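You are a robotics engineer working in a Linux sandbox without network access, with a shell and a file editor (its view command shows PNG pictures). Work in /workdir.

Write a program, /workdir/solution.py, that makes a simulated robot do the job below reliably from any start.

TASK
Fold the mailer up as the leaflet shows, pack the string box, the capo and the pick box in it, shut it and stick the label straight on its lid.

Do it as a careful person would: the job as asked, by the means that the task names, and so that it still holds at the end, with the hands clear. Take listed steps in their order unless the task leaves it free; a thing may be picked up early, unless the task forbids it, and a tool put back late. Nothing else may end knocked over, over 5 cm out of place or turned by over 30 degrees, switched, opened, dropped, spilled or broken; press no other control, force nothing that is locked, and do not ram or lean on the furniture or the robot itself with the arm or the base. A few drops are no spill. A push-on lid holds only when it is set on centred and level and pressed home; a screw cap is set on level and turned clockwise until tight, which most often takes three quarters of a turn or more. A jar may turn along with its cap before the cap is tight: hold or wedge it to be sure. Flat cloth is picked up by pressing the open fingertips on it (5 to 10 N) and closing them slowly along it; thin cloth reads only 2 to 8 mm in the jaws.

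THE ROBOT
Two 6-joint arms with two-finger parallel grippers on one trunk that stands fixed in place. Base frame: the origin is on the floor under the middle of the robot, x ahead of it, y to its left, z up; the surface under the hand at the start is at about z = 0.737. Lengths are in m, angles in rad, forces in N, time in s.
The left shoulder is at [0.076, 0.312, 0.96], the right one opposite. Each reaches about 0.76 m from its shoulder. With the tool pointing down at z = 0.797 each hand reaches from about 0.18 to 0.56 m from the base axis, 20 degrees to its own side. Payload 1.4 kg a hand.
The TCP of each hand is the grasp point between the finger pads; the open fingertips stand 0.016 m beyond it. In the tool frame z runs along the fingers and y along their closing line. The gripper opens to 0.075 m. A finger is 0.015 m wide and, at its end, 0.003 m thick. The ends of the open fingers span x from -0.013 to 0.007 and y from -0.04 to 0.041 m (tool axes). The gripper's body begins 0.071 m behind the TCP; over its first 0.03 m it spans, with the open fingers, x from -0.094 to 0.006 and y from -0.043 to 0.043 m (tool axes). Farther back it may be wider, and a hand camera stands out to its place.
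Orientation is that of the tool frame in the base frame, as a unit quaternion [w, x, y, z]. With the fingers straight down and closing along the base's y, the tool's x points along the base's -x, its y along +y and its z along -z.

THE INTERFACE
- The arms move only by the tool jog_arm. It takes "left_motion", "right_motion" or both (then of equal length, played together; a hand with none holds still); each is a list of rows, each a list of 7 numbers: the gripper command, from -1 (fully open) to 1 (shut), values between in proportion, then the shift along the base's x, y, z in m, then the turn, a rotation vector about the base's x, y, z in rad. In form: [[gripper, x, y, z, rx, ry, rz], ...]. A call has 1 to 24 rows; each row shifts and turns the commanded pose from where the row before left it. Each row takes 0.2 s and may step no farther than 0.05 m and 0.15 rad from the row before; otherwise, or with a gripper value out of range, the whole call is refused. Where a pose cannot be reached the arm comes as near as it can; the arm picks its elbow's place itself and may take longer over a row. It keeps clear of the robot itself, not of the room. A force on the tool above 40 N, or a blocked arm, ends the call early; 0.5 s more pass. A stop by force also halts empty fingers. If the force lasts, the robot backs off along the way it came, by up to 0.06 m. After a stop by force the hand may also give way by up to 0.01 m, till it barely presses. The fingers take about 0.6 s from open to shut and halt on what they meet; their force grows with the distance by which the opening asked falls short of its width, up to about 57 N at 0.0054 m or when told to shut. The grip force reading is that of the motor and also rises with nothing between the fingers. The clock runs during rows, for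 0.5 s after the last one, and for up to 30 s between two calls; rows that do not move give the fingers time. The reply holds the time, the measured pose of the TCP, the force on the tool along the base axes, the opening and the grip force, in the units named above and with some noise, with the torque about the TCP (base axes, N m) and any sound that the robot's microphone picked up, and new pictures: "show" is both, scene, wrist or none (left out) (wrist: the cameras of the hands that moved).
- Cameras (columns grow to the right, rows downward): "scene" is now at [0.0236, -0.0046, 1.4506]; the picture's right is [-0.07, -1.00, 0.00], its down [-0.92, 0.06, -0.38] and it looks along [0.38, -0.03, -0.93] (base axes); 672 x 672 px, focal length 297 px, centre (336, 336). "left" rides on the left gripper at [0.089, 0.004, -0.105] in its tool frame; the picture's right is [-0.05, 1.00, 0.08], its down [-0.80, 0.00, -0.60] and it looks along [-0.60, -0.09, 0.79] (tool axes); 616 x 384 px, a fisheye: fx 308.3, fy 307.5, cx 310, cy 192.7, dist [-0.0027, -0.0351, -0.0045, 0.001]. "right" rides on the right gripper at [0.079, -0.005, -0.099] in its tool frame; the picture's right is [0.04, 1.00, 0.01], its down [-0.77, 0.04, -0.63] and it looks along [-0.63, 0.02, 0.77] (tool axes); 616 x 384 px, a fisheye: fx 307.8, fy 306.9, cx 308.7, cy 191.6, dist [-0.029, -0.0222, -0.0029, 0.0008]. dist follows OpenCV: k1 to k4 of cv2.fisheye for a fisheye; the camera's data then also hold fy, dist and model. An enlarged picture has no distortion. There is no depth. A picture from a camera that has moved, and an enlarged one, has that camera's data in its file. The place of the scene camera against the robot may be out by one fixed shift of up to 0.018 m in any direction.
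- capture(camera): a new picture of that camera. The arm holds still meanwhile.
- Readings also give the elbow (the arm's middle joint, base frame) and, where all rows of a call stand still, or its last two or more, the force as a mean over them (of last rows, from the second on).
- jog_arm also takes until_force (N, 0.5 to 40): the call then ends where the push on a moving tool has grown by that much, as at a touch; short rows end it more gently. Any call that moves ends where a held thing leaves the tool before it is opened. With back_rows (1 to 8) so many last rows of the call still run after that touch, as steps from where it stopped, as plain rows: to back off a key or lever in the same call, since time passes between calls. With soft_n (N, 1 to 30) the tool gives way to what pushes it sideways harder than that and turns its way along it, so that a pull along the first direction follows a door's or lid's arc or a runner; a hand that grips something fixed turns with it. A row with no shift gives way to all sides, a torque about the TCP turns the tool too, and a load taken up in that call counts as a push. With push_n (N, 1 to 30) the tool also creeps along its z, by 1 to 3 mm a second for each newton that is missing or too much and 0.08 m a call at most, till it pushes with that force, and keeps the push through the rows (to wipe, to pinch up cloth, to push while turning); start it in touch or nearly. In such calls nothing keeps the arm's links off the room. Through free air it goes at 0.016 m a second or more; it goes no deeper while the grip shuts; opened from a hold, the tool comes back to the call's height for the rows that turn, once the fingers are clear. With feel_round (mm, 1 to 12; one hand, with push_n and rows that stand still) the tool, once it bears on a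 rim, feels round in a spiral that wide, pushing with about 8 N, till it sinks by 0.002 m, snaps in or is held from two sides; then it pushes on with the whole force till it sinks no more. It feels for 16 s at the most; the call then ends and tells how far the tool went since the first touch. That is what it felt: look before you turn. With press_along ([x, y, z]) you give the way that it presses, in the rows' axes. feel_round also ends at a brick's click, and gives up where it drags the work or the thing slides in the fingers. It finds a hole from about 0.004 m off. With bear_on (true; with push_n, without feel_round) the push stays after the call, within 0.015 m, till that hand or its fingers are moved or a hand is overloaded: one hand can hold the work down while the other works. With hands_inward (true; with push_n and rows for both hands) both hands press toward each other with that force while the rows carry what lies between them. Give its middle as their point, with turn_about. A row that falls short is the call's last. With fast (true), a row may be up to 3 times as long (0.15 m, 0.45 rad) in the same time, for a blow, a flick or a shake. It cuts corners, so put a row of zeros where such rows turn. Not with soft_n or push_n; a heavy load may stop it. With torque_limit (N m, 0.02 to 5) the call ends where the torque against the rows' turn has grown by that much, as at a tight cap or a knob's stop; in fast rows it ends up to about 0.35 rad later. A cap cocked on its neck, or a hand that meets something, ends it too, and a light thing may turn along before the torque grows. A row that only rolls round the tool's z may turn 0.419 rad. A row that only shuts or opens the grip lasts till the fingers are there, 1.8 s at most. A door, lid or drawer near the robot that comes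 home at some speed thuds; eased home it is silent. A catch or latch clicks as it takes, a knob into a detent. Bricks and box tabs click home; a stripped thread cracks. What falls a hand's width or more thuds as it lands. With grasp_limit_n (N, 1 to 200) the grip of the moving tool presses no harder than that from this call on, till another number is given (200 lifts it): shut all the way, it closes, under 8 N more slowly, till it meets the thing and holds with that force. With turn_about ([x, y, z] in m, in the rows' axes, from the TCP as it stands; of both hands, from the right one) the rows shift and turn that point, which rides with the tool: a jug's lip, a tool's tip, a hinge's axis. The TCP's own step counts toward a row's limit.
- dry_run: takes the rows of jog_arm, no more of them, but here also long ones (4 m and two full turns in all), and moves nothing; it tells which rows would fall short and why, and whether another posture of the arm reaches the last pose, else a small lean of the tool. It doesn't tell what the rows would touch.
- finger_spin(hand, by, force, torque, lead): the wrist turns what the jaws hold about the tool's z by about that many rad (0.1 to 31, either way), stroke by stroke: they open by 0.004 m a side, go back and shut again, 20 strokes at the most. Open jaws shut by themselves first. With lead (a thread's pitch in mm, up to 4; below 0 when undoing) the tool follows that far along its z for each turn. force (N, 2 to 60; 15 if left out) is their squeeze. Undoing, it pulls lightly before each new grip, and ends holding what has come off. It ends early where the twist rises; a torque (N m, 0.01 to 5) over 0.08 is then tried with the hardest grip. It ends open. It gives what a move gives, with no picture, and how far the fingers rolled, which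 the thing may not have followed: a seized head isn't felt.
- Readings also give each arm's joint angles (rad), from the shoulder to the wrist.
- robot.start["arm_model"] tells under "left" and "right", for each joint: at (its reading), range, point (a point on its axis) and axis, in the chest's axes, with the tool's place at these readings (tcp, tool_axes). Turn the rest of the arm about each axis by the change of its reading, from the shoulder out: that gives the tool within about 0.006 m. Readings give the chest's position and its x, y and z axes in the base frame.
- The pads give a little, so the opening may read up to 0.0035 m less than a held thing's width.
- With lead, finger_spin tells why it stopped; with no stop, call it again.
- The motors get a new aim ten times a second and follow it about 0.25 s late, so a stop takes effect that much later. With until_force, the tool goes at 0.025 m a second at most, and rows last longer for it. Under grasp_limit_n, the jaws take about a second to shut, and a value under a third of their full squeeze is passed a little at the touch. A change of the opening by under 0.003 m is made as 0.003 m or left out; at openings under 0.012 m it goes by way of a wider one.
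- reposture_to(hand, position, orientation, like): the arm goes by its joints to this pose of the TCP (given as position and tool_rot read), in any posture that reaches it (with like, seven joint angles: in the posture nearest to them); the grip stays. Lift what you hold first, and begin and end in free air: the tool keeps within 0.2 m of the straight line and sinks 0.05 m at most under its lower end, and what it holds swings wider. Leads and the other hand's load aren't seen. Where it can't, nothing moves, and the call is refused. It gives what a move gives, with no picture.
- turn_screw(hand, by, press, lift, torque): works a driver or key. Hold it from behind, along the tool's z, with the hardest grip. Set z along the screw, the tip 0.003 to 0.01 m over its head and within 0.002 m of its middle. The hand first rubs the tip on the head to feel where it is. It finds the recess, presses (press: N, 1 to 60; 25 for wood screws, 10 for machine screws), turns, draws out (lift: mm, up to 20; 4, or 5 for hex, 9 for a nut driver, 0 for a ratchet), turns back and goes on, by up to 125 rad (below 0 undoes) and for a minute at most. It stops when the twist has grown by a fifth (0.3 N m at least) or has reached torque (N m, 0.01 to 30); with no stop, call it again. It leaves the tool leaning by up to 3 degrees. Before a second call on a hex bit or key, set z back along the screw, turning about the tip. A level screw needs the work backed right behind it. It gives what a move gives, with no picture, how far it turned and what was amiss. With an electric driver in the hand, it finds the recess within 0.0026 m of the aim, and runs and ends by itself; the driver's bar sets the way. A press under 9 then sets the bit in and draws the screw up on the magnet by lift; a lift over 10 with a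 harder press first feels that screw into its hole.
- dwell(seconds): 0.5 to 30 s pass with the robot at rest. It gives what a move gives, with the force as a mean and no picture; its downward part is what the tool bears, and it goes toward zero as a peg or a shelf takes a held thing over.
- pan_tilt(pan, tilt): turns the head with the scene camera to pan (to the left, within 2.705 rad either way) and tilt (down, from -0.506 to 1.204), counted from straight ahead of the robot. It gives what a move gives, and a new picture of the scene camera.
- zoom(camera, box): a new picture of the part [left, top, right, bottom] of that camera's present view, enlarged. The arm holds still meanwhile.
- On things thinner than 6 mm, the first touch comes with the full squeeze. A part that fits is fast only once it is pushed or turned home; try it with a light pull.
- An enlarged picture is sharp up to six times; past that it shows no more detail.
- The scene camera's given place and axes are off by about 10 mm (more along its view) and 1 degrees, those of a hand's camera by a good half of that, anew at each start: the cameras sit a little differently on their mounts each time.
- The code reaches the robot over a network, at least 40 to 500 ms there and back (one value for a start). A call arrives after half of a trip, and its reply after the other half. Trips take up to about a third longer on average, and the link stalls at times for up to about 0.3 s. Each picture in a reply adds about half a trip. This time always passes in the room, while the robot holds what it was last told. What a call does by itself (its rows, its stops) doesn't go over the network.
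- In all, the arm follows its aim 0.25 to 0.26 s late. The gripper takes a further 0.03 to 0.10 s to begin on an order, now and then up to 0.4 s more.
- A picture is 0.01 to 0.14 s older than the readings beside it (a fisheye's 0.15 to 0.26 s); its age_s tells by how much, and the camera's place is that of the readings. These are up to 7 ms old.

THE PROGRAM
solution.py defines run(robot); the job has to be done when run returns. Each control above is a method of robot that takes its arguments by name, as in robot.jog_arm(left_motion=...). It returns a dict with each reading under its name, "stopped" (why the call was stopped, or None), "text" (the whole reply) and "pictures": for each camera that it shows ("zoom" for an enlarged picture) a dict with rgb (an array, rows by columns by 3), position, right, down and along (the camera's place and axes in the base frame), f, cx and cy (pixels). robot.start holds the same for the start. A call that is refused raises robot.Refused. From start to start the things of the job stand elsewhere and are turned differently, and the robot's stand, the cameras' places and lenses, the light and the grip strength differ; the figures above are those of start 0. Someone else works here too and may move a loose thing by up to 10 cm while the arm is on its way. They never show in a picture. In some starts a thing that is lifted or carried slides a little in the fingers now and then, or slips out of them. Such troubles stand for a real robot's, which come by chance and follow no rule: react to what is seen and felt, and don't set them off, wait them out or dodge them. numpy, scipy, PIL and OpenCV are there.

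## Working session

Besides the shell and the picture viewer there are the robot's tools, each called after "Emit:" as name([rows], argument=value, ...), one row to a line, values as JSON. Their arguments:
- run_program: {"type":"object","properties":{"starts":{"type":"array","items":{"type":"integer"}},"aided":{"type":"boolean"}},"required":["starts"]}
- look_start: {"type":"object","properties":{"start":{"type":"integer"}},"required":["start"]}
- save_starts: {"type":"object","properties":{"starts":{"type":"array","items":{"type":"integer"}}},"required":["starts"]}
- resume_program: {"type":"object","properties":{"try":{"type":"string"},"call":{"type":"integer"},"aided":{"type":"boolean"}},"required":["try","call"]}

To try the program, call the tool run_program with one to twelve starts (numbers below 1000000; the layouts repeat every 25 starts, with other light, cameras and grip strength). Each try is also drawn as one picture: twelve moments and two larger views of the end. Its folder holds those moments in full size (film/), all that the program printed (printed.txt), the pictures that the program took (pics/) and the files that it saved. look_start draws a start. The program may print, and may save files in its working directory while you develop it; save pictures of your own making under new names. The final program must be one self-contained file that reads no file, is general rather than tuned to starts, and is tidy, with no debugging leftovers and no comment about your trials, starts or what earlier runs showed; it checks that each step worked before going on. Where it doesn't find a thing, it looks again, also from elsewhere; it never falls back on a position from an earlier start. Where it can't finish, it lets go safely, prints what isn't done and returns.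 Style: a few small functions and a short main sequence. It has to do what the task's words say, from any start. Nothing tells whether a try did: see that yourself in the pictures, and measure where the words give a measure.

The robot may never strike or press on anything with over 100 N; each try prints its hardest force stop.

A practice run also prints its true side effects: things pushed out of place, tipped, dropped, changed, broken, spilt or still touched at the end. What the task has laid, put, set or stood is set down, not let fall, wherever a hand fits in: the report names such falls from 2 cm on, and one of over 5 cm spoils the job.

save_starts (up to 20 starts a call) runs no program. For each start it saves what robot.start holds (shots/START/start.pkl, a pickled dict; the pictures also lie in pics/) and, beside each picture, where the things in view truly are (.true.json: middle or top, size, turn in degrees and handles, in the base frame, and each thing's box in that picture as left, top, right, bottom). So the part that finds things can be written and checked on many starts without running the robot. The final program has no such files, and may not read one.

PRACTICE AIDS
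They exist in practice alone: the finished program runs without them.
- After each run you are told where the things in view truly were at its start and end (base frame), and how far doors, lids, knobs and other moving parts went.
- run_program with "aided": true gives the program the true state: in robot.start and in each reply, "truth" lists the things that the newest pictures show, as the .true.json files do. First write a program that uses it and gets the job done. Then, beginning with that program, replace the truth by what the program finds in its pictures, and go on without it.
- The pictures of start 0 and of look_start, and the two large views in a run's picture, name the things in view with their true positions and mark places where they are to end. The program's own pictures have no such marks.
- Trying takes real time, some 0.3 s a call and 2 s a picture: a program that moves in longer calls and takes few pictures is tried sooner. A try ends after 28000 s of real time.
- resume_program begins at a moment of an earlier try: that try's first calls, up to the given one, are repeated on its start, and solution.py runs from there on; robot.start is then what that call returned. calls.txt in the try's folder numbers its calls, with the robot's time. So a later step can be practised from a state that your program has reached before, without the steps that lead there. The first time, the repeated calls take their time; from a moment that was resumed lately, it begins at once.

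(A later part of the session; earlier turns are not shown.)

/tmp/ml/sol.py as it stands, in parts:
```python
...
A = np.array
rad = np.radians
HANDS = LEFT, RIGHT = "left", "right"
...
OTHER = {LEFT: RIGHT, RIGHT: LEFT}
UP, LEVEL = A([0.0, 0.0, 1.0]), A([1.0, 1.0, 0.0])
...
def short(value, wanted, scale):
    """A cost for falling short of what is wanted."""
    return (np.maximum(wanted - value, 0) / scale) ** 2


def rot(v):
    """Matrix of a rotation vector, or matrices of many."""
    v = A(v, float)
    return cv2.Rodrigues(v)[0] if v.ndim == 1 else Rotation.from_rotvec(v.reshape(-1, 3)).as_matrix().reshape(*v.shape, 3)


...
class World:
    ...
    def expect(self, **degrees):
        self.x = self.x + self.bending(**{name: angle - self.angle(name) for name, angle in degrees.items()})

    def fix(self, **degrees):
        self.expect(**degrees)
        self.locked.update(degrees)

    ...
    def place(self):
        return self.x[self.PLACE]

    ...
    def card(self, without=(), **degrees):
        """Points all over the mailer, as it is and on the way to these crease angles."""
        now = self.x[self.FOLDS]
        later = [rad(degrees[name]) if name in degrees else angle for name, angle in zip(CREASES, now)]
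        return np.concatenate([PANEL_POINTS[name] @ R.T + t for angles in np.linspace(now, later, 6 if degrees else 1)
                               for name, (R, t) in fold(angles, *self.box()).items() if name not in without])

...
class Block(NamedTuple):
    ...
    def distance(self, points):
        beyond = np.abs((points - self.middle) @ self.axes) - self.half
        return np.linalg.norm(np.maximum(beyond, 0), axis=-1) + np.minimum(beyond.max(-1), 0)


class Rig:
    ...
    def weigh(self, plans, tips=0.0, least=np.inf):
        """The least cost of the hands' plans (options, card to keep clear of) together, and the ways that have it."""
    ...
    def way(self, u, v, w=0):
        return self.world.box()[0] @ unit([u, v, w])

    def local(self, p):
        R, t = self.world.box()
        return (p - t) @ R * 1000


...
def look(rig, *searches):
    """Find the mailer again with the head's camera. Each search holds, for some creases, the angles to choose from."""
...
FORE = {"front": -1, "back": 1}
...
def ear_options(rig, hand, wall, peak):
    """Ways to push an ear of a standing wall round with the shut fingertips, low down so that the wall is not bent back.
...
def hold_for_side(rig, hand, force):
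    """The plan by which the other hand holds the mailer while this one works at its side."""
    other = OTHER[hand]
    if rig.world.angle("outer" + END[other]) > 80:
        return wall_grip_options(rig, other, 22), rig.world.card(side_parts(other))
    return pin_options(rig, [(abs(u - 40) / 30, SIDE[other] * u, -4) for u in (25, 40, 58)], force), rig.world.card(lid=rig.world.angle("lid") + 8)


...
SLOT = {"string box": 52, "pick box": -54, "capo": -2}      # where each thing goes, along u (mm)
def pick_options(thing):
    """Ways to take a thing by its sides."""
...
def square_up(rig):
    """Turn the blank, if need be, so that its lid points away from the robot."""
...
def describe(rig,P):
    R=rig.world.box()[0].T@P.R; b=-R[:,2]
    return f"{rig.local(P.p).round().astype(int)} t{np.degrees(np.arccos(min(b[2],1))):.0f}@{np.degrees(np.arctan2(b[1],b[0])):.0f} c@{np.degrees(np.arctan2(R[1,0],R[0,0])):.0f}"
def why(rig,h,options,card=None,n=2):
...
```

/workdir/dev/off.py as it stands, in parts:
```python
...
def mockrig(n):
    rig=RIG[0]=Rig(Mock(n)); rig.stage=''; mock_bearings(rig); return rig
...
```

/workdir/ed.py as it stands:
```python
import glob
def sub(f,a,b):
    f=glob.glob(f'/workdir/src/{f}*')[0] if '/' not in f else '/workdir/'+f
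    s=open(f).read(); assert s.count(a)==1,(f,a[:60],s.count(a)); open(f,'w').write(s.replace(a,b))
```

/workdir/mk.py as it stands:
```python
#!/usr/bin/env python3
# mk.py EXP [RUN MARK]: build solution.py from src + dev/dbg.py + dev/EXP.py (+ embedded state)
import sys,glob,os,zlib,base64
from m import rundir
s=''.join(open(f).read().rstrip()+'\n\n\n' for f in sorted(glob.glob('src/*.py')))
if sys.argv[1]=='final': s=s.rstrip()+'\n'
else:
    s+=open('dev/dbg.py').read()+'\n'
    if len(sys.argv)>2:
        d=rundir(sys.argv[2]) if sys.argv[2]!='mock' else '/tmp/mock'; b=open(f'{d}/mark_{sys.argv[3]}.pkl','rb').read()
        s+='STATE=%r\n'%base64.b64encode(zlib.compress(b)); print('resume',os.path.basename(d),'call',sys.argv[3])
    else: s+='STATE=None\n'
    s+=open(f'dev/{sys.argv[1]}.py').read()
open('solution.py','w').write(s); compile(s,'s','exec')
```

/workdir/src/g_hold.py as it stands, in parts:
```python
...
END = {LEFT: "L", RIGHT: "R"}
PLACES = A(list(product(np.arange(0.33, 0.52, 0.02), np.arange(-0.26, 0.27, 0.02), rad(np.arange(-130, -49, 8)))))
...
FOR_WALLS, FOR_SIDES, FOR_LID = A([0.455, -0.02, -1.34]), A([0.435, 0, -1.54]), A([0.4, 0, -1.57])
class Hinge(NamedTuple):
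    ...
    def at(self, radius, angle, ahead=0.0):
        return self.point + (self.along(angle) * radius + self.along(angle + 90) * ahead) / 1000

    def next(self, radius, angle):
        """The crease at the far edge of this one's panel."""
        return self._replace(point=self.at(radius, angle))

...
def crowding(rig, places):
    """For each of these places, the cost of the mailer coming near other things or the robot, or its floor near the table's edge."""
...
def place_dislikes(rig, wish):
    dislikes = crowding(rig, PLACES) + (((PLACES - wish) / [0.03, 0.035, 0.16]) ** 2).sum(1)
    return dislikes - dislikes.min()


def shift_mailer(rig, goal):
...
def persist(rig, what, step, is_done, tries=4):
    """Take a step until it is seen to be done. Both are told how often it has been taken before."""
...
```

```bash
cd /workdir && cat > /tmp/pk2.py <<'EOF'
exec(open('/workdir/dev/off.py').read())
print=builtins.print
for n in (9,18,21):
  rig=mockrig(n); w=rig.world
  w.fix(front=89,back=89,**{k+e:a for e in 'LR' for k,a in dict(outer=90,top=84,inner=96,fear=90,bear=90).items()})
  w.x[w.PLACE]=.45,0,-1.57
  for k in SLOT: b=rig.obstacles[k]; print(k,b.middle*1000,np.degrees(np.arctan2(b.axes[1,0],b.axes[0,0])).round(),b.half*2000)
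  rig.obstacles.pop('string box'); thing=rig.obstacles.pop('pick box'); picks=list(pick_options(thing))
  for q in range(4): why(rig,LEFT,picks[q*30+20:q*30+30],w.card(),1)
EOF
python3 /tmp/pk2.py
```

```text
string box [505. 445. 750.] 81.0 [91. 45. 20.]
pick box [653. 410. 750.] -89.0 [56. 39. 19.]
capo [584. 437. 751.] 84.0 [71. 40. 22.]
   why l 4 cost inf d8.8 slack -35@0/2 table 11@2/3 robot 16@2/28 capo -14@2/3 tray -4@2/1 card 222@0/22 | [-410  203   12] t28@-152 c@175
   why l 5 cost 10.3 d5.0 slack 914@5/2 table 20@2/2 tray 6@2/0 card 230@1/18 | [-410  203   12] t35@-89 c@-89
   why l 1 cost inf d3.0 slack -35@0/2 table 15@2/2 robot 16@2/28 capo -7@2/0 tray -0@2/0 card 135@5/26 | [-410  203   12] t26@-14 c@4
   why l 9 cost inf d12.8 slack -770@0/5 table 6@2/3 robot 12@2/29 capo 15@2/26 tray -7@2/1 card 189@0/12 | [-410  203   12] t37@110 c@81
string box [530. 293. 755.] 75.0 [83. 41. 22.]
pick box [680. 264. 755.] 82.0 [59. 41. 22.]
capo [607. 278. 755.] 79.0 [72. 41. 23.]
   why l 1 cost inf d3.0 slack -35@0/2 table 12@2/2 robot 17@2/28 capo -11@3/2 tray -3@2/0 card 45@5/26 | [-264  230   11] t26@-23 c@-5
   why l 9 cost inf d12.8 slack -831@0/5 table 4@2/3 robot 13@2/28 capo 6@2/26 tray -9@2/1 card 82@1/19 | [-264  230   11] t37@101 c@72
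   why l 4 cost inf d8.8 slack -35@0/2 table 9@2/3 robot 16@2/28 capo -15@2/3 tray -5@2/1 card 104@0/22 | [-264  230   11] t28@-161 c@166
   why l 5 cost 10.7 d5.0 slack 694@5/2 table 20@2/2 tray 6@2/0 card 127@5/26 | [-264  230   11] t35@-98 c@-98
string box [489. 391. 753.] 79.0 [89. 44. 21.]
pick box [640. 364. 753.] -59.0 [52. 36. 21.]
capo [568. 380. 753.] 82.0 [69. 39. 22.]
   why l 9 cost inf d9.8 slack 811@5/3 table 12@2/3 capo 2@2/7 tray -7@2/1 card 182@1/22 | [-364  190   12] t37@-130 c@-159
   why l 5 cost 15.2 d5.0 slack 937@5/3 table 20@2/2 capo 10@2/6 tray 1@2/0 card 128@5/26 | [-364  190   12] t35@-59 c@-59
   why l 3 cost inf d8.8 slack -171@5/3 table 11@2/2 robot 16@2/28 capo -8@2/4 tray -9@2/0 card 144@5/26 | [-364  190   12] t28@4 c@37
   why l 3 cost inf d11.8 slack -591@5/3 table 5@2/2 robot 15@2/28 capo 20@3/6 tray -6@3/0 card 125@1/23 | [-364  190   12] t28@94 c@127
```

```bash
cd /workdir && python3 - <<'EOF'
from ed import sub
sub('g_','if np.allclose(stop[:2], goal[:2]):','if np.allclose(np.sin(stop - goal), 0):')
sub('g_','A([0.435, 0, -1.54])','A([0.445, 0, -1.57])')
sub('m_','''def square_up(rig):
    """Turn the blank, if need be, so that its lid points away from the robot."""
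    def is_square(_):
        look(rig)
        return np.cos(rig.world.place()[2] - FOR_WALLS[2]) > np.cos(rad(30))
    if not is_square(0):
        persist(rig, "turning the blank", lambda _: shift_mailer(rig, PLACES[place_dislikes(rig, FOR_WALLS).argmin()]), is_square)
''','''def square_up(rig, wish, within):
    """Bring the mailer, if need be, this near (x, y, yaw) to the best place for what comes next."""
    goal = PLACES[place_dislikes(rig, wish).argmin()]

    def is_square(tries):
        look(rig)
        return (np.cos(rig.world.place() - goal) > np.cos(A(within) * (1 + tries / 2))).all()
    if not is_square(0):
        persist(rig, "squaring the mailer up", lambda _: shift_mailer(rig, goal), is_square)
''')
sub('m_','''    yield "turning the blank", square_up
''','''    yield "turning the blank", partial(square_up, wish=FOR_WALLS, within=(1, 1, 0.52))
''')
sub('m_','''    for hand, wall in product(HANDS, FORE):''','''    yield "squaring the mailer up", partial(square_up, wish=FOR_SIDES, within=(0.025, 0.035, 0.11))
    for hand, wall in product(HANDS, FORE):''')
EOF
./mk.py all; (timeout 500 ./allmock 2 2 &  timeout 500 ./allmock 9 9; wait); for i in 2 9; do grep "MOVE\|here\|END\|best [0-9][0-9]" /tmp/ml/$i.txt | cut -c1-100; done
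```

```text
2   here inf -> goal (0.41 0.04 -98) dislike 2
2   MOVE to (0.405 0.069 -82) crowd [32.6  4.8  0.3  0.   0. ]
11   MOVE to (0.410 0.040 -98) crowd [0.  2.1 2.6 0.3 0. ]
89   here inf -> goal (0.37 -0.00 -82) dislike 1
89   MOVE to (0.370 -0.000 -82) crowd [0.  0.  0.  0.2 0.6]
126   MOVE to (0.410 0.020 -98) crowd [0.6 0.2 0.  0.  0. ]
126   best 25 l[-124  -14   21] t30@-158 c@-68 | r[127   3  21] t30@-68 c@-102
174   here 100 -> goal (0.43 0.08 -74) dislike 6
174   MOVE to (0.430 0.080 -74) crowd [ 0.   7.9 45.5  1.8  0. ]
174   best 32 l[-119   12   21] t30@-142 c@-52 | r[63 -7 21] t15@-82 c@8
243   here inf -> goal (0.41 -0.00 -98) dislike 0
243   MOVE to (0.410 -0.000 -98) crowd [  0.    4.6 118.8   8.7   0. ]
337   here 32 -> goal (0.37 -0.04 -82) dislike 3
337   MOVE to (0.370 -0.040 -82) crowd [0. 0. 0. 0. 0.]
337   best 27 r[ 95 -36  73] t26@-90 c@-90
360   here inf -> goal (0.39 0.06 -90) dislike 3
360   MOVE to (0.390 0.060 -90) crowd [0. 0. 0. 0. 0.]
360   best 37 r[ 95 -45  76] t20@-90 c@-90
440   here 20 -> goal (0.43 -0.00 -90) dislike 1
440   MOVE to (0.430 -0.000 -90) crowd [0. 0. 0. 0. 0.]
480 END ok t=880 real 191 cpu 189
49   here 17 -> goal (0.43 -0.02 -82) dislike 0
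49   MOVE to (0.430 -0.020 -82) crowd [0. 0. 0. 0. 0.]
109   MOVE to (0.450 -0.000 -90) crowd [0. 0. 0. 0. 0.]
157   here 60 -> goal (0.41 0.06 -90) dislike 4
157   MOVE to (0.410 0.060 -90) crowd [0. 0. 0. 0. 0.]
157   best 98 l[-118    5   21] t15@-150 c@-1 | r[132   5  21] t30@-30 c@-176
284   here 1099 -> goal (0.43 0.02 -66) dislike 7
284   MOVE to (0.430 0.020 -66) crowd [0. 0. 0. 0. 0.]
321   here inf -> goal (0.39 -0.04 -90) dislike 2
321   MOVE to (0.390 -0.040 -90) crowd [0.  0.  0.  0.  0.3]
321   best 14 l[-95 -45  76] t20@-90 c@-90
444 END ok t=820 real 128 cpu 127
```

```bash
cd /workdir && grep -n "def note_label" -A8 src/f_find.py; cat > /tmp/t2.py <<'EOF'
exec(open('/workdir/dev/off.py').read())
print=builtins.print
for n in eval(sys.argv[1]):
    rig=mockrig(n); w=rig.world; w.expect(front=85,back=85)
    d=place_dislikes(rig,FOR_SIDES); w.x[w.PLACE]=PLACES[d.argmin()]; c=[]; o={}
    print(n,w.place()*[100,100,57.3],'feeder',rig.local(rig.obstacles['feeder'].middle),'tray',rig.local(rig.obstacles['tray'].middle),end=' ')
    for hand,wall in product(HANDS,FORE):
        ear=wall[0]+'ear'+END[hand]; O=list(ear_options(rig,hand,wall,170)),w.card([ear])
        c=rig.weigh({hand:O,OTHER[hand]:hold_for_side(rig,hand,16)})[0]; print('%.0f'%c,end=' ')
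        if c>30: print(); why(rig,hand,*O,1); print('     ',describe(rig,O[0][0][1][2]))
        w.expect(**{ear:92})
    print()
EOF
export OMP_NUM_THREADS=1 OPENBLAS_NUM_THREADS=1; (python3 /tmp/t2.py "range(13)" > /tmp/c1 2>&1 & python3 /tmp/t2.py "range(13,25)" > /tmp/c2 2>&1; wait); cat /tmp/c1 /tmp/c2 | sed 's/  */ /g' | grep .
```

```text
97:def note_label(rig, label):
98-    rig.obstacles["label"] = label
99-    rig.obstacles["feeder"] = Block(label.middle + label.axes @ [0.038, 0, -0.037], label.axes, A([0.06, 0.061, 0.037]))
100-    free = max(0.24, (label.middle - TRUNK_CORNER) @ label.axes[:, 1])
101-    rig.obstacles["room"] = Block(label.middle - label.axes @ [0, free + 0.5, 0], label.axes, A([1, 0.5, 0.23]))
102-
103-
104-def survey(rig):
105-    """Find what stands on the table, and its front edge."""
0 [ 45. -4. -90.] feeder [316.4 71.7 37.4] tray [-340. 9. 0.] 7 19 8 29 
1 [ 45. -0. -90.] feeder [195.3 236.9 37.4] tray [-436. 82. 0.] 5 16 7 42 
 why r 5 cost 29.2 d6.0 slack 450@0/3 table -15@15/26 label 1@2/20 feeder 16@2/20 card 2@11/6 | [91 20 16] t56@-40 c@-86
 [129 99 9] t40@-0 c@-37
2 [ 41. 2. -98.] feeder [213.6 161.8 37.4] tray [-386.4 -74.5 5.4] 7 23 7 99 
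 why r 14 cost 75.1 d6.1 slack 273@0/3 table -19@5/26 label -1@5/18 feeder -2@3/22 card -4@4/17 | [93 19 16] t48@-20 c@6
 [134 83 10] t8@40 c@-82
3 [ 43. 2. -90.] feeder [155.4 172.4 37.4] tray [-448. -21. 5.4] 5 16 5 inf 
 why r 0 cost inf d11.8 slack 53@2/5 table -6@15/26 label -5@1/7 feeder -20@2/12 card -3@2/18 | [94 19 16] t48@-60 c@-136
 [127 106 8] t8@20 c@170
4 [ 33. -8. -66.] feeder [ 387.7 -134.1 38.4] tray [-115.8 246.4 0. ] inf 
 why l 0 cost inf d21.9 slack 279@6/2 table -15@6/26 robot -31@2/18 card 10@4/16 | [-93 -19 16] t40@-180 c@162
 [-126 -111 8] t24@120 c@169
21 9 22 
5 [ 45. -2. -90.] feeder [293. 163.9 37.4] tray [-333. 62. 0.] 5 16 7 46 
 why r 5 cost 27.7 d3.8 slack 276@0/3 table -15@15/26 feeder 8@3/18 card 2@11/6 | [91 20 16] t56@-40 c@-86
 [131 92 9] t24@0 c@-90
6 [ 41. -2. -82.] feeder [437.5 40.2 38.4] tray [-230.8 240.5 0. ] 6 19 7 23 
7 [ 41. 2. -98.] feeder [249.8 146.2 38.4] tray [-359.7 30.2 0. ] 7 22 7 71 
 why r 14 cost 46.9 d4.3 slack 195@0/3 table -14@7/26 label 1@5/20 feeder -2@4/22 card 4@4/19 | [93 19 16] t48@-20 c@6
 [134 82 10] t8@60 c@-82
8 [ 41. -2. -98.] feeder [255. 156.9 37.4] tray [-319. -43.8 5.4] 7 21 11 67 
 why r 7 cost 44.8 d3.9 slack 155@4/3 table -10@8/26 label 12@5/20 feeder -2@4/22 card 1@12/12 | [93 19 16] t48@-20 c@6
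 [134 82 10] t8@60 c@-82
9 [ 45. -0. -90.] feeder [272.7 153. 37.4] tray [-437. 134. 0.] 5 16 7 57 
 why r 7 cost 46.0 d8.2 slack 273@0/3 table -15@15/26 label 1@4/22 feeder 1@4/22 card 2@11/6 | [94 19 16] t48@-60 c@-136
 [131 91 9] t8@-20 c@-110
10 [ 45. -4. -90.] feeder [368. 21.8 37.4] tray [-326. 100. 0.] 7 16 8 24 
11 [ 43. -6. -98.] feeder [355.7 48.1 37.4] tray [-320.8 54.9 0. ] 8 24 6 35 
 why r 10 cost 12.6 d3.1 slack 446@19/2 table 5@7/26 leaflet 19@0/38 card 3@12/12 | [90 20 16] t56@-40 c@-98
 [131 93 9] t32@0 c@-83
12 [ 45. 4. -90.] feeder [302.7 68.9 37.4] tray [-379. -60. 4.4] 4 18 9 51 
 why r 5 cost 31.6 d4.9 slack 635@3/3 table -15@15/26 label 19@5/26 feeder 6@5/18 leaflet 15@3/38 card 2@11/6 | [91 20 16] t56@-40 c@-86
 [128 102 8] t32@-20 c@-93
13 [ 45. -0. -90.] feeder [263.5 158.5 38.4] tray [-398. -31. 5.4] 5 18 6 68 
 why r 8 cost 53.0 d8.4 slack 213@0/3 table -15@15/26 label 7@5/22 feeder 3@2/22 card -0@4/19 | [94 19 16] t48@-60 c@-136
 [131 91 9] t8@-20 c@-110
14 [ 43. -0. -90.] feeder [195. 158.8 38.4] tray [-479. 38. 0.] 5 16 7 inf 
 why r 8 cost 531.5 d22.1 slack 332@0/5 table -17@2/26 label -1@4/23 feeder -1@3/15 card -18@3/25 | [93 19 16] t56@-40 c@-118
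 [117 142 5] t64@-120 c@170
15 [ 45. -0. -90.] feeder [281.4 138.7 37.4] tray [-367. 24. 5.4] 5 16 6 63 
 why r 5 cost 43.8 d4.9 slack 155@4/3 table -15@15/26 label 3@5/27 feeder 4@3/18 card 2@11/6 | [91 20 16] t56@-40 c@-86
 [131 94 9] t32@0 c@-55
16 [ 45. -0. -90.] feeder [271.1 141.5 38.4] tray [-399. 45. 5.4] 5 16 6 67 
 why r 7 cost 52.7 d9.3 slack 213@0/3 table -15@15/26 label 9@6/22 feeder 5@5/23 card -0@4/19 | [94 19 16] t48@-60 c@-136
 [131 91 9] t8@-20 c@-110
17 [ 43. -4. -114.] feeder [221.9 164.5 38.4] tray [-307.2 -111.6 5.4] 6 25 16 105 
 why r 22 cost 72.0 d6.1 slack 388@8/2 table -14@6/26 label -3@4/18 feeder -2@3/22 card -4@3/19 | [93 19 16] t48@-20 c@25
 [133 85 10] t8@20 c@-86
18 [ 43. -2. -90.] feeder [341.3 50.3 37.4] tray [-298. 177. 0.] 5 16 7 24 
19 [ 41. 2. -98.] feeder [162.4 167.4 38.4] tray [-485. -40.9 5.4] 7 23 7 inf 
 why r 0 cost inf d10.9 slack 367@2/5 table 0@15/26 label -4@1/10 feeder -14@2/12 card 1@11/7 | [93 19 16] t48@-40 c@-125
 [129 100 9] t16@-60 c@-162
20 [ 43. -0. -98.] feeder [249.3 141.8 37.4] tray [-421.5 82.1 0. ] 7 24 7 81 
 why r 14 cost 57.8 d4.2 slack 123@3/3 table -14@7/26 label 2@5/18 feeder -1@4/17 card 1@5/21 | [93 19 16] t48@-20 c@6
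 [134 83 10] t8@40 c@-82
21 [ 45. 4. -90.] feeder [309.6 67.4 37.4] tray [-340. 118. 5.4] 4 16 9 40 
 why r 5 cost 20.9 d3.4 slack 323@0/3 table -15@15/26 label 14@5/26 feeder 8@6/18 card 2@11/6 | [91 20 16] t56@-40 c@-86
 [130 95 9] t32@0 c@-90
22 [ 43. -2. -90.] feeder [ 44.1 165.2 37.4] tray [-671. 102. 0.] 5 16 7 24 
23 [ 41. -12. -82.] feeder [334.2 -32.8 37.4] tray [-277. 149. 0.] 7 19 10 24 
24 [ 45. -0. -90.] feeder [334. 16.9 38.4] tray [-360. 8. 0.] 5 16 7 30 
 why r 6 cost 18.7 d6.0 slack 807@11/2 table -15@15/26 feeder 18@5/22 leaflet 6@2/38 card 2@11/6 | [93 19 16] t56@-40 c@-118
 [126 111 8] t40@-20 c@-94
```

```bash
cd /workdir && python3 - <<'EOF'
from ed import sub
sub('g_','''    dislikes = crowding(rig, PLACES) + (((PLACES - wish) / [0.03, 0.035, 0.16]) ** 2).sum(1)
''','''    """How much worse than the best each place is: crowded, far from the wished one or with the feeder in the right hand's way."""
    beside = PLACES * LEVEL + rig.at(0, 0) * UP + rot(UP * PLACES) @ [0.17, 0.12, 0.04]
    dislikes = crowding(rig, PLACES) + ((np.abs(PLACES - wish) / [0.03, 0.018, 0.14]) ** [2, 1, 2]).sum(1)
    dislikes += short(rig.obstacles["feeder"].distance(beside), 0.11, 0.025)
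''')
EOF
sed -i 's/if c>30/if c>45/' /tmp/t2.py
export OMP_NUM_THREADS=1 OPENBLAS_NUM_THREADS=1; (python3 /tmp/t2.py "range(13)" > /tmp/c1 2>&1 & python3 /tmp/t2.py "range(13,25)" > /tmp/c2 2>&1; wait); cat /tmp/c1 /tmp/c2 | sed 's/  */ /g; s/tray \[[^]]*\]//' | grep .
```

```text
0 [ 45. -4. -82.] feeder [323.3 27. 37.4]  7 20 10 26 
1 [ 43. -0. -98.] feeder [157.7 281.6 37.4]  7 24 7 36 
2 [ 47. 10. -82.] feeder [320.8 26.1 37.4]  6 20 6 29 
3 [ 41. -0. -106.] feeder [ 77.1 222.3 37.4]  9 21 12 35 
4 [ 45. -20. -90.] feeder [288.7 -84.9 38.4]  6 19 8 59 
 why r 24 cost 36.4 d13.4 slack 629@19/2 table 7@15/26 feeder 18@6/20 leaflet 13@4/38 card 2@11/6 | [94 19 16] t48@-60 c@-136
 [122 123 7] t32@-60 c@-150
5 [ 45. -2. -82.] feeder [313. 121.6 37.4]  7 20 7 34 
6 [ 43. -6. -90.] feeder [387.6 80.7 38.4]  6 16 8 23 
7 [ 43. 4. -82.] feeder [297.4 49.1 38.4]  7 19 9 52 
 why r 2 cost 33.8 d4.8 slack 385@3/3 table 3@11/26 feeder 7@7/20 card 3@11/6 | [91 20 16] t56@-40 c@-94
 [128 104 8] t32@-20 c@-100
8 [ 49. -0. -82.] feeder [297. -1.4 37.4]  7 23 6 55 
 why r 2 cost 36.0 d9.3 slack 388@2/2 table 3@8/26 feeder 7@4/18 card 3@11/6 | [91 20 16] t56@-40 c@-94
 [127 106 8] t24@-40 c@-137
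9 [ 45. 4. -82.] feeder [330.9 108. 37.4]  8 19 6 26 
10 [ 45. -4. -90.] feeder [368. 21.8 37.4]  7 16 8 24 
11 [ 45. -8. -90.] feeder [338.9 -21.8 37.4]  5 16 9 32 
12 [ 45. 4. -82.] feeder [309.3 26.1 37.4]  8 19 6 38 
13 [ 43. 4. -90.] feeder [303.5 178.5 38.4]  5 16 6 24 
14 [ 45. 12. -90.] feeder [315. 138.8 38.4]  5 18 6 25 
15 [ 45. 4. -90.] feeder [321.4 138.7 37.4]  4 16 9 24 
16 [ 45. 6. -90.] feeder [331.1 141.5 38.4]  5 17 5 24 
17 [ 51. -4. -58.] feeder [ 218.1 -159.9 38.4]  6 16 17 187 
 why r 0 cost 165.8 d29.5 slack 502@4/2 table 5@2/3 feeder 18@5/26 leaflet 9@4/23 card -12@1/19 | [95 19 16] t32@-40 c@-158
 [111 162 3] t56@-80 c@-166
18 [ 43. -2. -90.] feeder [341.3 50.3 37.4]  5 16 7 24 
19 [ 43. 16. -90.] feeder [324.1 123.2 38.4]  4 17 6 25 
20 [ 45. 4. -82.] feeder [315.6 42.2 37.4]  8 19 6 31 
21 [ 45. 4. -90.] feeder [309.6 67.4 37.4]  4 16 9 40 
22 [ 43. -4. -98.] feeder [ 0.9 166.9 37.4]  6 24 7 34 
23 [ 43. -14. -90.] feeder [315.5 -6. 37.4]  6 16 13 33 
24 [ 45. -0. -90.] feeder [334. 16.9 38.4]  5 16 7 30 
```

```bash
cd /workdir && ./mk.py all && (./allmock > /tmp/allmock.out 2>&1 &) ; sleep 45; tail -qn2 /tmp/ml/0.txt /tmp/ml/1.txt | cut -c1-150
```

```text
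(no output)
```

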